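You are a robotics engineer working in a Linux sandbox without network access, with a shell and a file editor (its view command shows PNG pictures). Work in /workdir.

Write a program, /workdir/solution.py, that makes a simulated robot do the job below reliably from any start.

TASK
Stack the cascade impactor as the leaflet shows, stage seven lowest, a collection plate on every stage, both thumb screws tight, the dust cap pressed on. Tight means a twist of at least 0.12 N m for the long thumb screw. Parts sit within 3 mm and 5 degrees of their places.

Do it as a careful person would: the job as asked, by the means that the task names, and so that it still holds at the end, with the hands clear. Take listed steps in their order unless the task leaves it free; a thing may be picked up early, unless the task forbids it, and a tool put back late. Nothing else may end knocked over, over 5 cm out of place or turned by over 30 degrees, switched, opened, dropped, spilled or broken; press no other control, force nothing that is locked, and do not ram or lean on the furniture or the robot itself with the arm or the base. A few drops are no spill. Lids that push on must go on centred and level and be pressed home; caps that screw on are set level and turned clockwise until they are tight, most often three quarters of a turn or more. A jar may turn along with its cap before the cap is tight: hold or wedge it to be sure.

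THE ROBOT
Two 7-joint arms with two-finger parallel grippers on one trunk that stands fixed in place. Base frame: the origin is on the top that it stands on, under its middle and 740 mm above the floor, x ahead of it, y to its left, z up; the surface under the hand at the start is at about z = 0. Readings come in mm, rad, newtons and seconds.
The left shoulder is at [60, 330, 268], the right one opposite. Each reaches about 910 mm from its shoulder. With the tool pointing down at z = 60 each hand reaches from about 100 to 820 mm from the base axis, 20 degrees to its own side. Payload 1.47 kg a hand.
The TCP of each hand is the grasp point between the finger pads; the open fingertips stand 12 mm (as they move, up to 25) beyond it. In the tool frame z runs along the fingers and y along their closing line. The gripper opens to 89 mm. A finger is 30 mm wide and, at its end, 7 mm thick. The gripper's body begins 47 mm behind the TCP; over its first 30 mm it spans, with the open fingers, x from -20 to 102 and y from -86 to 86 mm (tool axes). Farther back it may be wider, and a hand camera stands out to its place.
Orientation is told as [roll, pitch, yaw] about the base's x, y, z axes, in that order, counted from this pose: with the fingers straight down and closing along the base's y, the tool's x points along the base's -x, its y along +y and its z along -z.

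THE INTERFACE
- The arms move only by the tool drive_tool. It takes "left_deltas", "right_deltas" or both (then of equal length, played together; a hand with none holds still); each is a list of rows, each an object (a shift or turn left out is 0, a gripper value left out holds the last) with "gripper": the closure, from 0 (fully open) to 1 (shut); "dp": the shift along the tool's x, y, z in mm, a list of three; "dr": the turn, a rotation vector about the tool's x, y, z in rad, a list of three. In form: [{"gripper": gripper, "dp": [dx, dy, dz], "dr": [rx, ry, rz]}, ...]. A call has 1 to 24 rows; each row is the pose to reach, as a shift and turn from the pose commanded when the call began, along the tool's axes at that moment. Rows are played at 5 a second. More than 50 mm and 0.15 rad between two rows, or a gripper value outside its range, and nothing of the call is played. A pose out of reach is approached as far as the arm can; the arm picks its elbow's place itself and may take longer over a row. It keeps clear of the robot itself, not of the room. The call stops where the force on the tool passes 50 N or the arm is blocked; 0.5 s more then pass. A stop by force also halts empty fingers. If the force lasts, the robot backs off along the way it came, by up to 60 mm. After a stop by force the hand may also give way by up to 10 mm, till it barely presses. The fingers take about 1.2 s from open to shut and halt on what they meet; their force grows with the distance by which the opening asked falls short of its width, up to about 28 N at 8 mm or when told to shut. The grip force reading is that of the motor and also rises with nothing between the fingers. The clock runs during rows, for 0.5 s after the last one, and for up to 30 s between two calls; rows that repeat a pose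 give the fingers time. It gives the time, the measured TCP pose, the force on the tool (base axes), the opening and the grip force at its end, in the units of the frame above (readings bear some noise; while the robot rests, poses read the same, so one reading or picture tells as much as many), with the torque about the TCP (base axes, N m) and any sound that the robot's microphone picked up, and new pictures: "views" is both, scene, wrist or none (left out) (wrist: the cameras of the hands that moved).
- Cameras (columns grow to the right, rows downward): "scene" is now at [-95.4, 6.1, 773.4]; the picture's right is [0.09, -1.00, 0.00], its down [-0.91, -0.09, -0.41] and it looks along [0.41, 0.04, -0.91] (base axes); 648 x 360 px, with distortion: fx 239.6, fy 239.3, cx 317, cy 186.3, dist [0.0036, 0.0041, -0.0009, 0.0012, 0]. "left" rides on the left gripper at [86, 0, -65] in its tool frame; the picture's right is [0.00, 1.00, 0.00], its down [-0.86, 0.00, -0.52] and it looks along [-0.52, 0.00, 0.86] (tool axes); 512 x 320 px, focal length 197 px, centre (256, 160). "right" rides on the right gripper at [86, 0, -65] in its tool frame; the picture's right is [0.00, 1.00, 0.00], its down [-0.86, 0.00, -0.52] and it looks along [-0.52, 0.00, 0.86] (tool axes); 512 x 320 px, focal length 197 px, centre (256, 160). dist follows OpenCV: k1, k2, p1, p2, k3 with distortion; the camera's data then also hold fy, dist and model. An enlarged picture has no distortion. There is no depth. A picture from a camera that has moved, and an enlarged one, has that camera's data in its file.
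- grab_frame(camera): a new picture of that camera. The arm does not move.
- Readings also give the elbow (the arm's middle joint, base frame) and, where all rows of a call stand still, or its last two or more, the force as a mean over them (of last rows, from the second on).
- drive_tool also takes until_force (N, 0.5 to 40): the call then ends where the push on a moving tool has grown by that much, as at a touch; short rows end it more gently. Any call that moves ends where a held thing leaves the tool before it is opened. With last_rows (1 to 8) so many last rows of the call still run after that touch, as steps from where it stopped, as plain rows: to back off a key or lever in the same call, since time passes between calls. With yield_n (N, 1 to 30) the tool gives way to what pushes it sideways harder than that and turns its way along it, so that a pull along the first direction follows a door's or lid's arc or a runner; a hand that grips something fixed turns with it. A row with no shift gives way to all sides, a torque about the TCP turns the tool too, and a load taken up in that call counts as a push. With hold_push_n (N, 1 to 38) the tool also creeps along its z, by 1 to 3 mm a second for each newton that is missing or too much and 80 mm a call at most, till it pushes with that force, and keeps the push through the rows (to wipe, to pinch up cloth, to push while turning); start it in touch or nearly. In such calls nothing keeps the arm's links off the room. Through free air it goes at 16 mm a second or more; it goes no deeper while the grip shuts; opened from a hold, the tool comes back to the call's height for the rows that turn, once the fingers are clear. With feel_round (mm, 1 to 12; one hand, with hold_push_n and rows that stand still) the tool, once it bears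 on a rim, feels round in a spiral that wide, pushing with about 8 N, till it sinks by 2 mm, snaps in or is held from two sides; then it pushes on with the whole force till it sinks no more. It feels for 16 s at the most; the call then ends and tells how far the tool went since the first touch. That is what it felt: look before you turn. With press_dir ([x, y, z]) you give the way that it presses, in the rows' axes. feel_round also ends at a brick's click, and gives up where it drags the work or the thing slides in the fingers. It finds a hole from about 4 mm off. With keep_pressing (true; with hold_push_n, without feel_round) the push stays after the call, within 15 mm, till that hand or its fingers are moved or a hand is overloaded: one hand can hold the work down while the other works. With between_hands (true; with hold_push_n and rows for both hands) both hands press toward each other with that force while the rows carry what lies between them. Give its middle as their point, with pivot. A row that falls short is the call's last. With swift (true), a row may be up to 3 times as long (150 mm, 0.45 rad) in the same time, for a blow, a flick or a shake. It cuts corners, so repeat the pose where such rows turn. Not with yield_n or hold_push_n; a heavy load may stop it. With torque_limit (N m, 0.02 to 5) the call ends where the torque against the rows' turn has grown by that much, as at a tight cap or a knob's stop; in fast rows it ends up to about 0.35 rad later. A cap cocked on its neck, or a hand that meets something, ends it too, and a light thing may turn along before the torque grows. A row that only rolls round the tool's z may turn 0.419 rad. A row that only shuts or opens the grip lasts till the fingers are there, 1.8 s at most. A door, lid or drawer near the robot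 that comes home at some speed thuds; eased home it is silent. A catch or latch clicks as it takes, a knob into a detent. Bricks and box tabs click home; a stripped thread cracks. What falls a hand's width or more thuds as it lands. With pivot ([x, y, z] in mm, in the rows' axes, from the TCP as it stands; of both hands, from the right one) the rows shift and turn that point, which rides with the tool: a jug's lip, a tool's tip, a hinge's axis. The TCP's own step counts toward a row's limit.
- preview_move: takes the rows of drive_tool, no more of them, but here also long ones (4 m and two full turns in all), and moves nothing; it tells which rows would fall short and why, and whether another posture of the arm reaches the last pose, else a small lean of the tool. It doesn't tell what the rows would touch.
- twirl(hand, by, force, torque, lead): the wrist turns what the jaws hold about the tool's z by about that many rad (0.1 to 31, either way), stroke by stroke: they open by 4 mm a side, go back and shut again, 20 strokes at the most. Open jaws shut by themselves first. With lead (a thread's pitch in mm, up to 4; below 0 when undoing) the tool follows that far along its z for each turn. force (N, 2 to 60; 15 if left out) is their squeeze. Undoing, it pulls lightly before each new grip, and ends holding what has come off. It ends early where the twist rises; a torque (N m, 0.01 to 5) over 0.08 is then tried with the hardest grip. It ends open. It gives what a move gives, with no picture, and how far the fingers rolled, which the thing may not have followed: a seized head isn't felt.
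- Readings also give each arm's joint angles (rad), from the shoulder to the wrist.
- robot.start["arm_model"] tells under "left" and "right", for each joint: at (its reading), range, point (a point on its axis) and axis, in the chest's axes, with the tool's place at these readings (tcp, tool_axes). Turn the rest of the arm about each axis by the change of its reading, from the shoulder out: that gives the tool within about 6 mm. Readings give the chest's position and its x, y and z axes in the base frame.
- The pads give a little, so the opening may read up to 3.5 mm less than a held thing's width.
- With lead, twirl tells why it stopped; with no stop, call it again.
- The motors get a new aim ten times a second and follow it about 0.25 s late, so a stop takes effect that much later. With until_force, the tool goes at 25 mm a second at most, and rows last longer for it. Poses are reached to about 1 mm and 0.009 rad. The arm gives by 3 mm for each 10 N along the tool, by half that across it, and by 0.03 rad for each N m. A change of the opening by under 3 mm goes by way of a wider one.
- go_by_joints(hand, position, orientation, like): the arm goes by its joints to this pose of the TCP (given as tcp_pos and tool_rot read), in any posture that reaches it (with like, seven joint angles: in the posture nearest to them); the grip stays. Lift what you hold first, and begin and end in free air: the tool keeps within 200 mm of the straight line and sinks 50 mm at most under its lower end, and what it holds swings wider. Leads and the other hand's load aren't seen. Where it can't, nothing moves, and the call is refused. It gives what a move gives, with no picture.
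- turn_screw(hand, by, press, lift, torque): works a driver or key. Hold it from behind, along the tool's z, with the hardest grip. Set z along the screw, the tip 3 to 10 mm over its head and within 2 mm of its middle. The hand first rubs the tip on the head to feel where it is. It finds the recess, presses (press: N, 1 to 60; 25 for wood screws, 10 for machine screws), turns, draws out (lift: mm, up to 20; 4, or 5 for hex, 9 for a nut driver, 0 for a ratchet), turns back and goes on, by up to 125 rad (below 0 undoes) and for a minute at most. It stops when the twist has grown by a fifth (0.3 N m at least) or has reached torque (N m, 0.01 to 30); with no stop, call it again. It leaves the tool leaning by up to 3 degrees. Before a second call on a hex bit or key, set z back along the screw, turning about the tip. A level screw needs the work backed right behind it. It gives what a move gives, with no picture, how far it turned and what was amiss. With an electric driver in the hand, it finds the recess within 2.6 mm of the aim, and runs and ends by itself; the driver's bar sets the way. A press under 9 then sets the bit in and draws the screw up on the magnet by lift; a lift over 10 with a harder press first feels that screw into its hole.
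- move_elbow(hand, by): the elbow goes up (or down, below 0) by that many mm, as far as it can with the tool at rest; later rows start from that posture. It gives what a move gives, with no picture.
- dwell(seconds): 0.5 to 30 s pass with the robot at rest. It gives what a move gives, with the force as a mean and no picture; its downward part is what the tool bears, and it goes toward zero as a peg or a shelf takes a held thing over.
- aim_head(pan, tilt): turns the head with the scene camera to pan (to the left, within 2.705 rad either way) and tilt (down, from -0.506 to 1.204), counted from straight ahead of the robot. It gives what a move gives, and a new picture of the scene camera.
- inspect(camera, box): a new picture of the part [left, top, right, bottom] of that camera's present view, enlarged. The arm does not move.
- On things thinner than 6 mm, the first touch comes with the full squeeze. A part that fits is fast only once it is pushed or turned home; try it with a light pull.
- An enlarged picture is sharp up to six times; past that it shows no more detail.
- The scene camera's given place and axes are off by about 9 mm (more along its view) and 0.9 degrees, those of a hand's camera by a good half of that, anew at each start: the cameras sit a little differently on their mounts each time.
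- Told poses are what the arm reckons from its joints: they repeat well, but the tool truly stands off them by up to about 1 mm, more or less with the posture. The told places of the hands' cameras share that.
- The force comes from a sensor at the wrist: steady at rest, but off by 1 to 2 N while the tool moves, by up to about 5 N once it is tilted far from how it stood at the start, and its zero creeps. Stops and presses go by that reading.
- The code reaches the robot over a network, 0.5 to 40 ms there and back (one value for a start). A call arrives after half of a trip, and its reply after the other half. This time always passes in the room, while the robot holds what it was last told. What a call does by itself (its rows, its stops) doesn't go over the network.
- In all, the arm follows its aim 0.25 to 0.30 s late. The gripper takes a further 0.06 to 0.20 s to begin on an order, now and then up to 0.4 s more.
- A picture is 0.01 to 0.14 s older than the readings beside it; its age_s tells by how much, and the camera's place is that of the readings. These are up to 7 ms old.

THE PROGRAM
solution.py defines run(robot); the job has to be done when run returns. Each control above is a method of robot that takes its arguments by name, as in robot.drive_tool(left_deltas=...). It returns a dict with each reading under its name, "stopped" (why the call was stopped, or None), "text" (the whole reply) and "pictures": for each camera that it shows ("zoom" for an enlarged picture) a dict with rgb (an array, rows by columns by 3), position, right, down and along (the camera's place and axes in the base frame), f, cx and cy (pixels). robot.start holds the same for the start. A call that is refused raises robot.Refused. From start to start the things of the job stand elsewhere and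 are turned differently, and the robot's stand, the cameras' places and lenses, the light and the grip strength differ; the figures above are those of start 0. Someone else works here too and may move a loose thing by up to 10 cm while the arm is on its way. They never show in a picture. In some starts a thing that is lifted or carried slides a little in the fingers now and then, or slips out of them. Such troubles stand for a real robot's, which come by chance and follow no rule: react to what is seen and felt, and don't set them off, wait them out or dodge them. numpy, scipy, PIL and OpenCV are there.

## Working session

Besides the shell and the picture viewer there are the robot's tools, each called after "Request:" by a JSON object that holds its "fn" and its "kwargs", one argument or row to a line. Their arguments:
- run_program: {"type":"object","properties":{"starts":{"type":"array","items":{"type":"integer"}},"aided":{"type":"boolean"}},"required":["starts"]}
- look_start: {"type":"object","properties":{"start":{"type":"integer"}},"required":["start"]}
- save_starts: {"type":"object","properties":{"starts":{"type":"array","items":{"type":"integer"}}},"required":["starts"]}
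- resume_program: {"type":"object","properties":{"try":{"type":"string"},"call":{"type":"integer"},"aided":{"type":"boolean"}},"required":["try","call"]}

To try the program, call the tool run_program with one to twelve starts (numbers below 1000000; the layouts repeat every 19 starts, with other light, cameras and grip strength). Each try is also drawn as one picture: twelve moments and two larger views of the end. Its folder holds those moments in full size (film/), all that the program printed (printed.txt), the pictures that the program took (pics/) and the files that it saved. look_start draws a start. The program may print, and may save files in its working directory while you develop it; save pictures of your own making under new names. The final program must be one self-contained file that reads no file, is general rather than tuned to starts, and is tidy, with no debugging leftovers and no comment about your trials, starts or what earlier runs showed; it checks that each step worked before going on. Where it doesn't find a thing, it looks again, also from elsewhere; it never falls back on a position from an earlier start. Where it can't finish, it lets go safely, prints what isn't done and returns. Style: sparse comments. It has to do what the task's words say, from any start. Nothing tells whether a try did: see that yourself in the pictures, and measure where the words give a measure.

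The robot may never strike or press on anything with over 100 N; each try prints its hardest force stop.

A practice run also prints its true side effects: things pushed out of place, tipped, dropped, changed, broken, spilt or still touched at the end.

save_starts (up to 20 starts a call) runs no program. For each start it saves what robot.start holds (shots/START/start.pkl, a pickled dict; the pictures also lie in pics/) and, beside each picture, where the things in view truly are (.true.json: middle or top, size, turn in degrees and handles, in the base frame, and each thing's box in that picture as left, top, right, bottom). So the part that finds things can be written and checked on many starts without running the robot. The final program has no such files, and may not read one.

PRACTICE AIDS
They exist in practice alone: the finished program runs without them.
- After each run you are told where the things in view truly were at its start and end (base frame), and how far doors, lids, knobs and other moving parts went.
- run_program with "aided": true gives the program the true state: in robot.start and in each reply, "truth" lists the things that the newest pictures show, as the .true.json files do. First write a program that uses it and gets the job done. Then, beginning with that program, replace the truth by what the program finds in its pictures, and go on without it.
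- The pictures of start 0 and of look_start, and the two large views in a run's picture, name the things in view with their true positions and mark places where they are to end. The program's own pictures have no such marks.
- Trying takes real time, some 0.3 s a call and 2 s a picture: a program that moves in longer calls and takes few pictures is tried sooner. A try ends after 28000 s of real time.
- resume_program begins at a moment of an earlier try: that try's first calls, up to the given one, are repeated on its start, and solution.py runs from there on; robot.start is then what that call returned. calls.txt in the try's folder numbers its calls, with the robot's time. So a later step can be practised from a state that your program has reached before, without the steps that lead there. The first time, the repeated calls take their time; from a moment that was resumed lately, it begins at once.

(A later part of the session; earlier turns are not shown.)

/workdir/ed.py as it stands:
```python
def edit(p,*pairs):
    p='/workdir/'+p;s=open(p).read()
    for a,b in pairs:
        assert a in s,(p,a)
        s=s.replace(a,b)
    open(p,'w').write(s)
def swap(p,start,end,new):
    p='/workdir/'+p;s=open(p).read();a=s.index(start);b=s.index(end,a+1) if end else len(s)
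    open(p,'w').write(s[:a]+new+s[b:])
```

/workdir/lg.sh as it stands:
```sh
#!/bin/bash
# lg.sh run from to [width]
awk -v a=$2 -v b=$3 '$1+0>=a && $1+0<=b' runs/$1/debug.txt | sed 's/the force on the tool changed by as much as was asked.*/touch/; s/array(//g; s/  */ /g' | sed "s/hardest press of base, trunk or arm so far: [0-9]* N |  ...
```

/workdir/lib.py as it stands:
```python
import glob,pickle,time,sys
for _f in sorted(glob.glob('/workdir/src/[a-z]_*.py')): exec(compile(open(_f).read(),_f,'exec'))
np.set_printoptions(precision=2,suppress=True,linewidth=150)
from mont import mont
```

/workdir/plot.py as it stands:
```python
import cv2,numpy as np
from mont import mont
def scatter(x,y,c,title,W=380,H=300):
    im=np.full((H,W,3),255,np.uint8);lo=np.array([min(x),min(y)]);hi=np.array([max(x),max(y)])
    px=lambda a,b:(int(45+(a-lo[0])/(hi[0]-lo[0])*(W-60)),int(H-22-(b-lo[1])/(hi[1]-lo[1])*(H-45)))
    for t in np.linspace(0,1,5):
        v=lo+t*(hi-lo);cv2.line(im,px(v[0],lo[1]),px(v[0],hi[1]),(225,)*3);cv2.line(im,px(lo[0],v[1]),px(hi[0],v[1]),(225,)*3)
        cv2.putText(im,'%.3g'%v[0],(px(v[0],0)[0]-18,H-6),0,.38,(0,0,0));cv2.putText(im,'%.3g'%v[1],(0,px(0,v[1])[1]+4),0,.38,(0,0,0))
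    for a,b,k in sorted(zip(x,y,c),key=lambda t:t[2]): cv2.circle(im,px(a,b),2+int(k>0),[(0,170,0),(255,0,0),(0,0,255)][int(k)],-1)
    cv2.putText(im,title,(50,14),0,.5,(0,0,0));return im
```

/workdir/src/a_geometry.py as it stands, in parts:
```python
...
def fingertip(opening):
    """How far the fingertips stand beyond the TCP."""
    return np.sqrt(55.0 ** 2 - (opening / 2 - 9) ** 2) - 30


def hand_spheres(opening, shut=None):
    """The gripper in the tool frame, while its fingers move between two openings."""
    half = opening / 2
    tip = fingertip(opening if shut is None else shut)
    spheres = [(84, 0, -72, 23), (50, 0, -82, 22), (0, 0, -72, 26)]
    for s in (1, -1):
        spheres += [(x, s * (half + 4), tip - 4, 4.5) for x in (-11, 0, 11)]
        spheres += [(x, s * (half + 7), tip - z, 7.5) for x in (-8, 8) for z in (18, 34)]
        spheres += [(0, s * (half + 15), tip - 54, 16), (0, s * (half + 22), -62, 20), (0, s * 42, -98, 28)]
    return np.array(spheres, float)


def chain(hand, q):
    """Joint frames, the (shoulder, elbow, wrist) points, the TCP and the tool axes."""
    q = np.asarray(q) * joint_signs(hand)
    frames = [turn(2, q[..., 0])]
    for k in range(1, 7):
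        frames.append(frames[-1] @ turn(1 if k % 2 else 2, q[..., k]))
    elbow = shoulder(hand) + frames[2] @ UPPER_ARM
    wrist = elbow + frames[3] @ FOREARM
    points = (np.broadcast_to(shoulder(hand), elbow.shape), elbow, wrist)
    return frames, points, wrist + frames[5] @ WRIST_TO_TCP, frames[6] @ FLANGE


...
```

View /workdir/tmp/m.png

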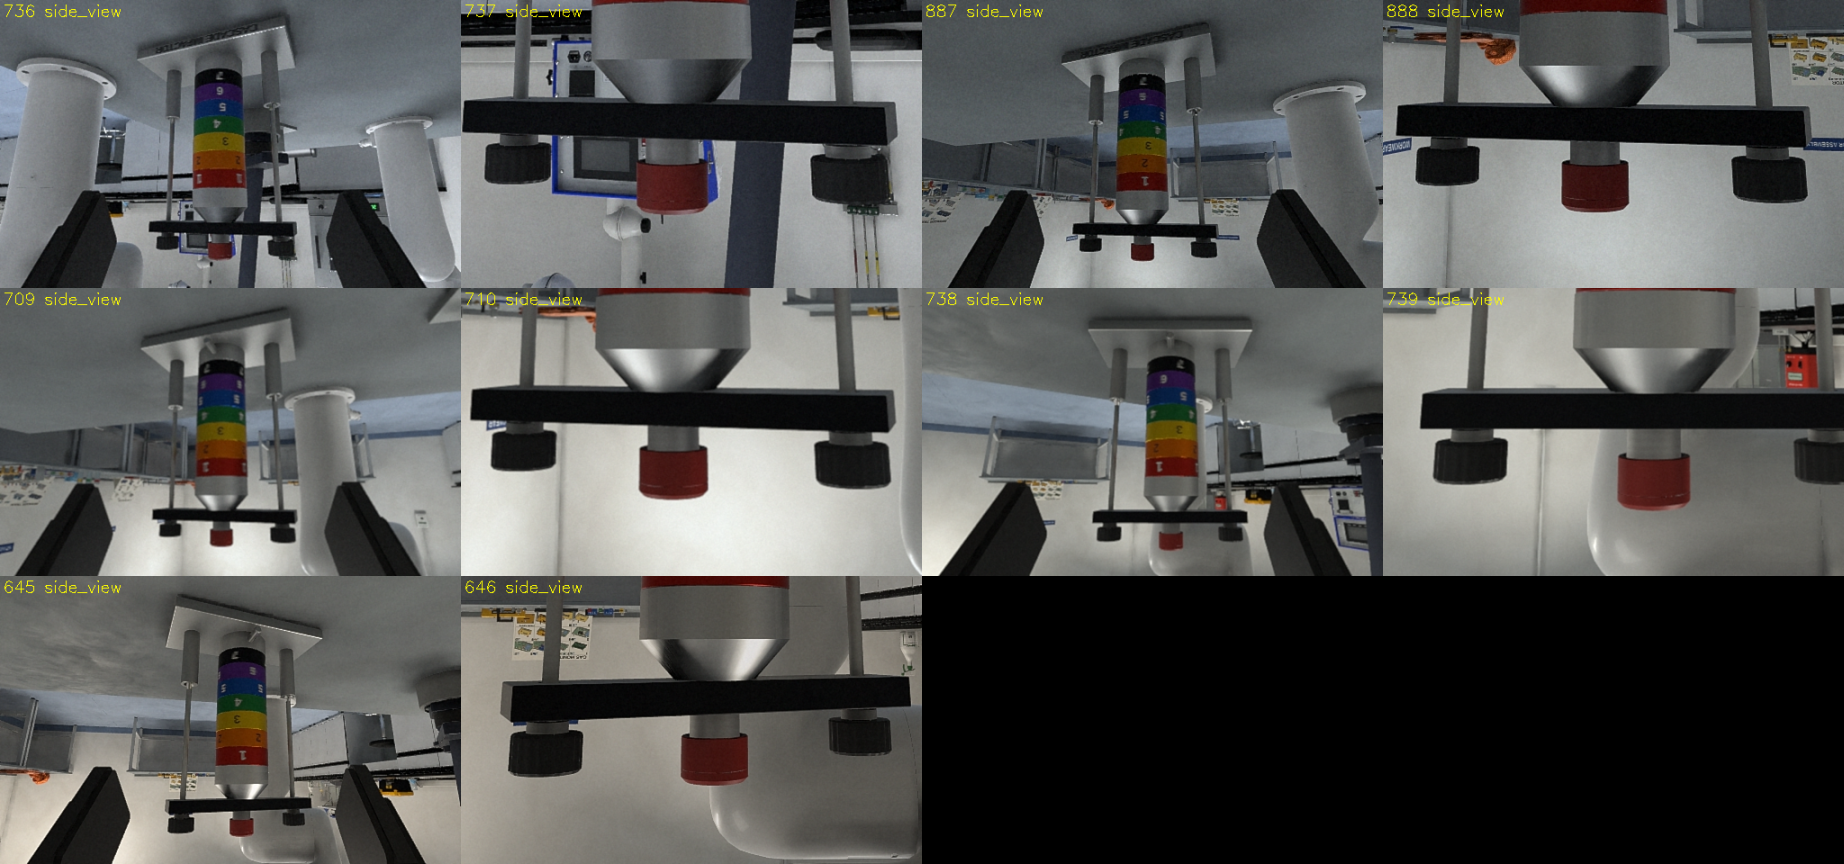

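View /workdir/runs/021_start103/film.png

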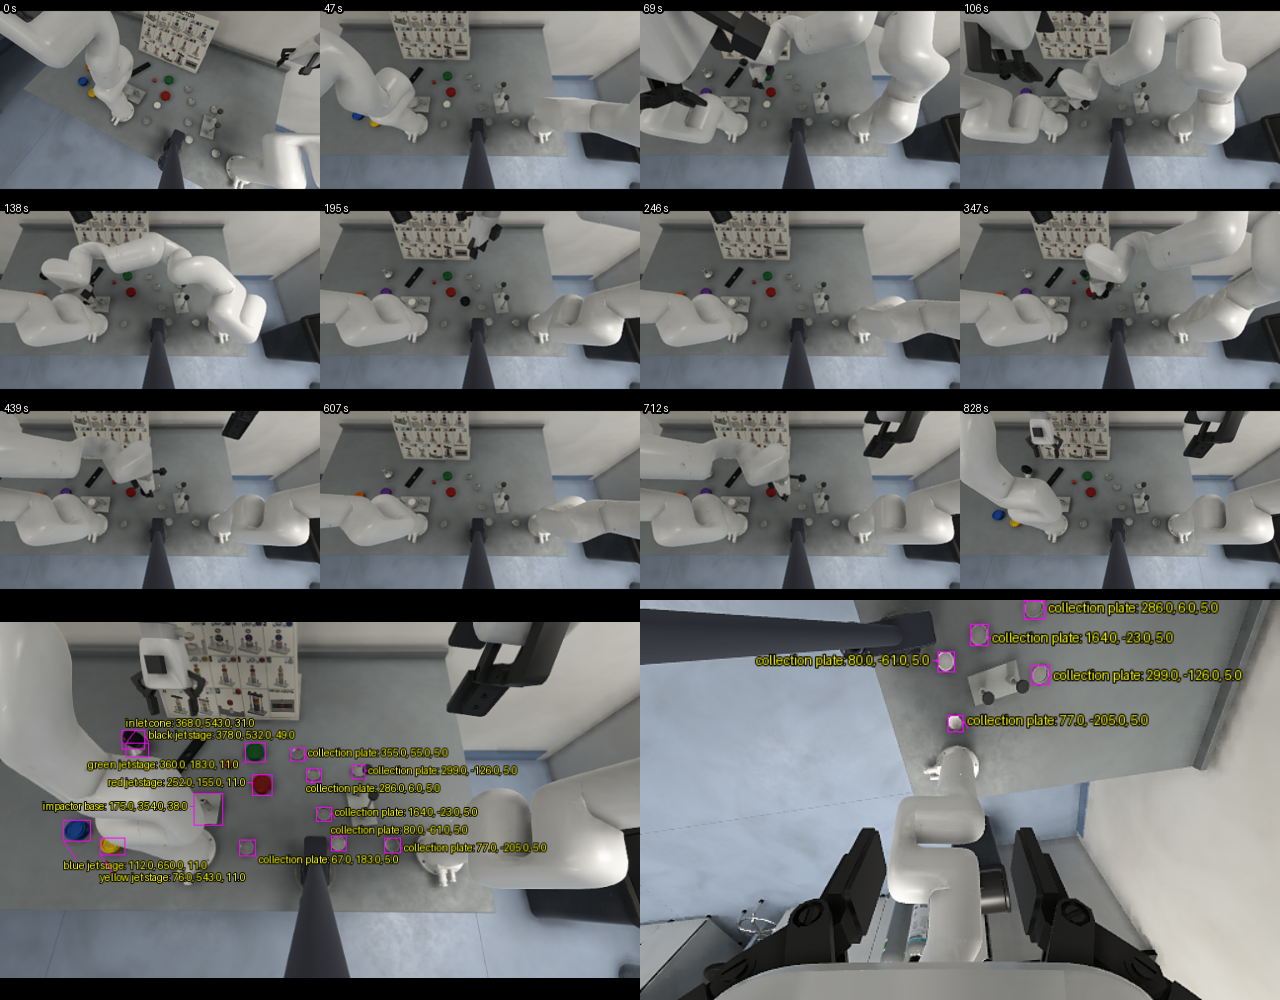

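```bash
cd /workdir && cat t27.py t28.py t29.py; grep -h "twirl" runs/021_start102/debug.txt | cut -c1-400; grep -n "twirl" runs/021_start102/calls.txt | cut -c1-300; grep -h BLOCKED runs/021_start10[14]/debug.txt | cut -c1-420 | head -14
```

```text
from lib import *
np.set_printoptions(linewidth=250)
L=[e for p in sorted(glob.glob('runs/024*/jumps.pkl')) for e in pickle.load(open(p,'rb'))]
tool=hand_spheres(89)
def gaps(e):
    q=np.linspace(e['q0'],e['like'],25);c,r=arm_spheres(e['hand'],q,tool);oh='left' if e['hand']=='right' else 'right'
    oc,orad=arm_spheres(oh,e['other'],tool)
    g=[sphere_gap(c[:,COLUMN:],r[COLUMN:],MAST[:-1,:3],MAST[:-1,3]),sphere_gap(c[:,COLUMN:],r[COLUMN:],MAST[-1:,:3],MAST[-1:,3]),sphere_gap(c[:,COLUMN:],r[COLUMN:],oc[0],orad),sphere_gap(c[:,OUTER_LINKS:],r[OUTER_LINKS:],c[:,:INNER_LINKS],r[:INNER_LINKS])]
    w=tool_pose(e['hand'],q)[0]
    return 'mast/head/arm/self',np.min(g,1).astype(int),'dev',int(norm(w-np.linspace(w[0],w[-1],25)).max()),'sink',int(min(w[0,2],w[-1,2])-w[:,2].min())
if __name__=='__main__':
  print(len(L),sum('q1' not in e for e in L),np.percentile([abs(e['q1']-e['like']).max() for e in L if 'q1' in e],[50,90,97,99,100]))
  for e in L:
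    if 'q1' not in e: print('REF',e['hand'][0],e['q0'],e['like'],*gaps(e))
  for e in L:
    if 'q1' in e and (abs(e['q1']-e['like']).max()>.2 or e['stopped']): print('DEV',e['hand'][0],e['q0'],e['like'],e['q1'],*gaps(e),round(e['t1']-e['t0'],1),e['stopped'])
from t27 import *
from plot import scatter
F=[]
for e in L:
    q=e['like'];f,p,tcp,ax=chain(e['hand'],q);w=(p[2]-p[0])@f[0];t=(tcp-p[0])@f[0]
    bad=2 if 'q1' not in e else int(norm(chain(e['hand'],e['q1'])[1][1]-p[1])>25)
    F.append([bad,*w,*t,q[1],q[3],ax[2,2],q[5],gaps(e)[1][3],abs(q[2]),np.hypot(*w[:2]),(p[1]-p[0])[2]])
F=np.array(F);N='bad wx wy wz tx ty tz q2 q4 toolz q6 self q3 wr ez'.split()
mont('tmp/m.png',[scatter(F[:,N.index(u)],F[:,N.index(v)],F[:,0],v+' vs '+u) for u,v in [('wx','wz'),('tx','tz'),('q2','q4'),('toolz','wx'),('self','q6'),('wr','q2')]],3)
g=lambda n:F[:,N.index(n)]
for lo,hi in((-50,0),(0,25),(25,50),(50,75),(75,110),(110,999)):
    m=(g('wx')>=lo)&(g('wx')<hi)&(g('toolz')<-.6)
    print(lo,hi,m.sum(),(F[m,0]>0).sum())
    for k in np.flatnonzero(m&(F[:,0]>0)): e=L[k];print('   ',e['hand'][0],e['q0'],e['like'],e.get('q1'),gaps(e)[1],F[k,1:4].astype(int))
G=np.array([gaps(e)[1] for e in L]);ok=F[:,0]==0
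for k in range(4): print(np.sort(G[ok,k])[:14])
from lib import *
ims=[]
for k,(p,(tcp,ax),o) in enumerate(pickle.load(open('runs/025_start100/shape.pkl','rb'))):
    v=View.of(p);a=1 if k<4 else 0;S=1.8
    u=np.arange(-115,115,1/S);w=np.arange(-190,45,1/S)
    P=tcp+u[None,:,None]*ax[:,a]+w[:,None,None]*ax[:,2]
    im=(255*(v.colours(P)/255)**.6)[...,::-1].astype(np.uint8).copy()
    for t in range(-100,101,20): cv2.line(im,(int((t+115)*S),0),(int((t+115)*S),8),(0,255,255))
    for s in hand_spheres(o): cv2.circle(im,(int((s[a]+115)*S),int((s[2]+190)*S)),int(s[3]*S),(0,0,255),1)
    ims.append(im)
mont('tmp/m.png',ims,3)
618    * twirl right fingers rolled: 4.224 | strokes: 4 | stopped: the twist at the wrist rose to the torque asked for
628    * twirl left fingers rolled: 4.032 | strokes: 3 | stopped: the twist at the wrist rose to the torque asked for
618:618 943.0 s twirl
628:628 971.5 s twirl
61 BLOCKED go_by_joints refused: it found no way there; nothing moved right [ 388.15 -136.85  152.  ] [ 0.34 -0.31  0.17  2.31  0.06  1.14  1.65] 0.48 from [ 2.68 -0.45  0.05  1.3   0.03  2.29 -0.05] other [ 1.54 -0.45  0.03  1.3   0.01  2.29 -0.02]
62 BLOCKED go_by_joints refused: it found no way there; nothing moved right [ 388.15 -136.85  152.  ] [ 0.53 -0.31  0.    2.31  0.    1.13 -0.  ] 0.31 from [ 2.68 -0.45  0.05  1.3   0.03  2.29 -0.05] other [ 1.54 -0.45  0.03  1.3   0.01  2.29 -0.02]
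63 BLOCKED go_by_joints refused: it found no way there; nothing moved right [ 388.15 -136.85  152.  ] [ 0.72 -0.31 -0.17  2.31 -0.06  1.14 -1.65] 0.48 from [ 2.68 -0.45  0.05  1.3   0.03  2.29 -0.05] other [ 1.54 -0.45  0.03  1.3   0.01  2.29 -0.02]
164 BLOCKED go_by_joints refused: it found no way there; nothing moved left [ 199.82 -187.76   25.11] [ 1.3   0.31  0.01  1.9  -0.    0.93  0.  ] 0.31 from [ 2.4  -0.45  0.    1.3  -0.    2.29  0.01] other [ 1.73 -0.45  0.03  1.3   0.02  2.29 -0.03]
165 BLOCKED go_by_joints refused: it found no way there; nothing moved left [ 199.82 -187.76   25.11] [ 1.41  0.31 -0.11  1.9   0.04  0.93  1.8 ] 0.78 from [ 2.4  -0.45  0.    1.3  -0.    2.29  0.01] other [ 1.73 -0.45  0.03  1.3   0.02  2.29 -0.03]
166 BLOCKED go_by_joints refused: it found no way there; nothing moved left [ 199.82 -187.76   25.11] [ 1.19  0.31  0.13  1.9  -0.05  0.93 -1.8 ] 0.99 from [ 2.4  -0.45  0.    1.3  -0.    2.29  0.01] other [ 1.73 -0.45  0.03  1.3   0.02  2.29 -0.03]
264 BLOCKED go_by_joints refused: it found no way there; nothing moved left [ 370.8  -123.71   25.11] [ 0.93  0.35  0.04  1.84 -0.02  0.95 -0.85] 0.36 from [ 2.4  -0.45  0.    1.3  -0.    2.29  0.01] other [ 0.16 -0.45  0.02  1.3   0.01  2.29 -0.02]
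264 BLOCKED go_by_joints refused: it found no way there; nothing moved left [ 370.8  -123.71   25.11] [ 1.07  0.36 -0.11  1.84  0.05  0.95  1.2 ] 0.63 from [ 2.4  -0.45  0.    1.3  -0.    2.29  0.01] other [ 0.16 -0.45  0.02  1.3   0.01  2.29 -0.02]
275 BLOCKED go_by_joints refused: it found no way there; nothing moved right [ 334.41 -307.16  112.9 ] [ 0.11 -0.7  -0.03  2.64 -0.02  1.2   0.1 ] 0.82 from [ 2.61  0.42 -2.05  2.5   0.48  0.9  -0.32] other [ 2.4  -0.45  0.    1.3  -0.    2.29  0.01]
275 BLOCKED go_by_joints refused: it found no way there; nothing moved right [ 335.28 -307.83  112.9 ] [ 0.08 -0.69 -0.    2.64 -0.    1.2  -1.75] 1.26 from [ 2.61  0.42 -2.05  2.5   0.48  0.9  -0.32] other [ 2.4  -0.45  0.    1.3  -0.    2.29  0.01]
312 BLOCKED go_by_joints refused: it found no way there; nothing moved left [   0.86 -144.31   25.11] [ 1.01  0.18  0.71  2.14 -0.15  0.87 -0.55] 0.6 from [ 2.4  -0.45  0.    1.3  -0.    2.29  0.01] other [ 2.4  -0.45 -0.    1.3  -0.    2.29  0.  ]
312 BLOCKED go_by_joints refused: it found no way there; nothing moved left [   0.86 -144.31   25.11] [ 0.78  0.23  0.95  2.14 -0.24  0.88  1.35] 1.01 from [ 2.4  -0.45  0.    1.3  -0.    2.29  0.01] other [ 2.4  -0.45 -0.    1.3  -0.    2.29  0.  ]
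117 BLOCKED go_by_joints refused: it found no way there; nothing moved left [107.32 -22.11  27.26] [ 1.39 -0.19 -0.04  2.5   0.21  0.94  0.95] 1.18 from [ 2.4  -0.45  0.    1.3  -0.    2.29  0.01] other [ 1.13 -0.46  0.03  1.31  0.02  2.28 -0.03]
160 BLOCKED go_by_joints refused: it found no way there; nothing moved left [ 226.61 -104.91   27.49] [ 1.16  0.09  0.04  2.19 -0.01  0.86 -0.1 ] 0.31 from [ 2.4  -0.45  0.    1.3  -0.    2.29  0.  ] other [ 1.12 -0.45  0.04  1.3   0.02  2.29 -0.03]
```

```bash
cd /workdir && ./lg.sh 021_start97 560 700 230 | head -70
```

```text
562 * drive_tool left stopped in row 23 (left hand): touch
562 placed yoke gap -0.28 [-0.4 -0.4 0.7] [ 0.66 -0.34 -0.28] drift [0.02 1.21]
565 locate [366.79 367.48 192. ] [ 0.1 -0.28 -0.34] 0.01 0.63
570 seen screw left [ 94.07 149.69 8. ] ('screw', [ 97.49, 145.55, 7.71]), 0.54) cost 0.42 [ 1.31 -1.14 0.07 2.97 0.06 1.3 0.8 ]
576 grip True 24.0 28.0 [-0.1 -0.1 0.2] [-0.13 0.01 0.28]
580 load [ -0.22 0. 168.7 ] [ -0.22 0.08 168.7 ] 0.6 [ 0.63 0.07 168.56] 0.01 0.6
581 tip [ -0.62 0.03 168.7 ] 0.46
582 yoke [ 0.06 -0.72 0. ] -0.0 0.0 0.5
584 tip [ -0.62 0.03 168.7 ] 0.45
584 hole [406.54 412.01 203. ] 0.49
597 yoke [ 0.11 -0.77 0. ] -0.0 0.0 0.42
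601 * drive_tool left stopped in row 11 (left hand): touch
601 post 70.9 [ 0.2 -0.7 0.6]
627 run down to 65.65
637 BLOCKED no clear way for the right arm right [ 52.99 -569.9 330. ] [-1.6 -0.83 0. 2.41 0. 1.55 -0. ] 0.65 from [ 2.7 0.07 0.1 1.66 -0.01 1.41 0. ] other [ 0.38 -0.45 0.01 1.3 0.01 2.29 -0.01]
685 TROUBLE screw the screw is nowhere to be seen
689 review [366.78 366.27 0. ] [373.3 348.42 0. ] 0.84 0.82 0.16
```

```bash
cd /workdir && cp -r src tmp/src_v1 && python3 - <<'EOF'
from ed import *
swap('src/a_geometry.py','def hand_spheres','def chain','''def hand_spheres(opening, shut=None):
    """The gripper in the tool frame, while its fingers move between two openings."""
    half = opening / 2
    tip = fingertip(opening if shut is None else shut)
    swing = np.arcsin((half - 9) / 55) + 0.5
    knuckle = 27 + 54 * np.sin(swing), 54 * np.cos(swing) - 93
    spheres = [(87, 0, -79, 24), (55, 0, -105, 24), (-46, 0, -100, 23), (0, 0, -72, 26)]
    for s in (1, -1):
        spheres += [(x, s * (half + 4), tip - 4, 4.5) for x in (-11, 0, 11)]
        spheres += [(x, s * (half + 7), tip - z, 7.5) for x in (-8, 8) for z in (18, 33)]
        spheres += [(0, s * (half + 10), tip - 50, 14), (0, s * (half + 22), tip - 63, 14),
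                    (0, s * knuckle[0], knuckle[1], 10), (0, s * 34, -68, 22), (0, s * 42, -94, 29)]
    return np.array(spheres, float)


''')
EOF
OMP_NUM_THREADS=1 python3 t29.py
```

```text
(no output)
```

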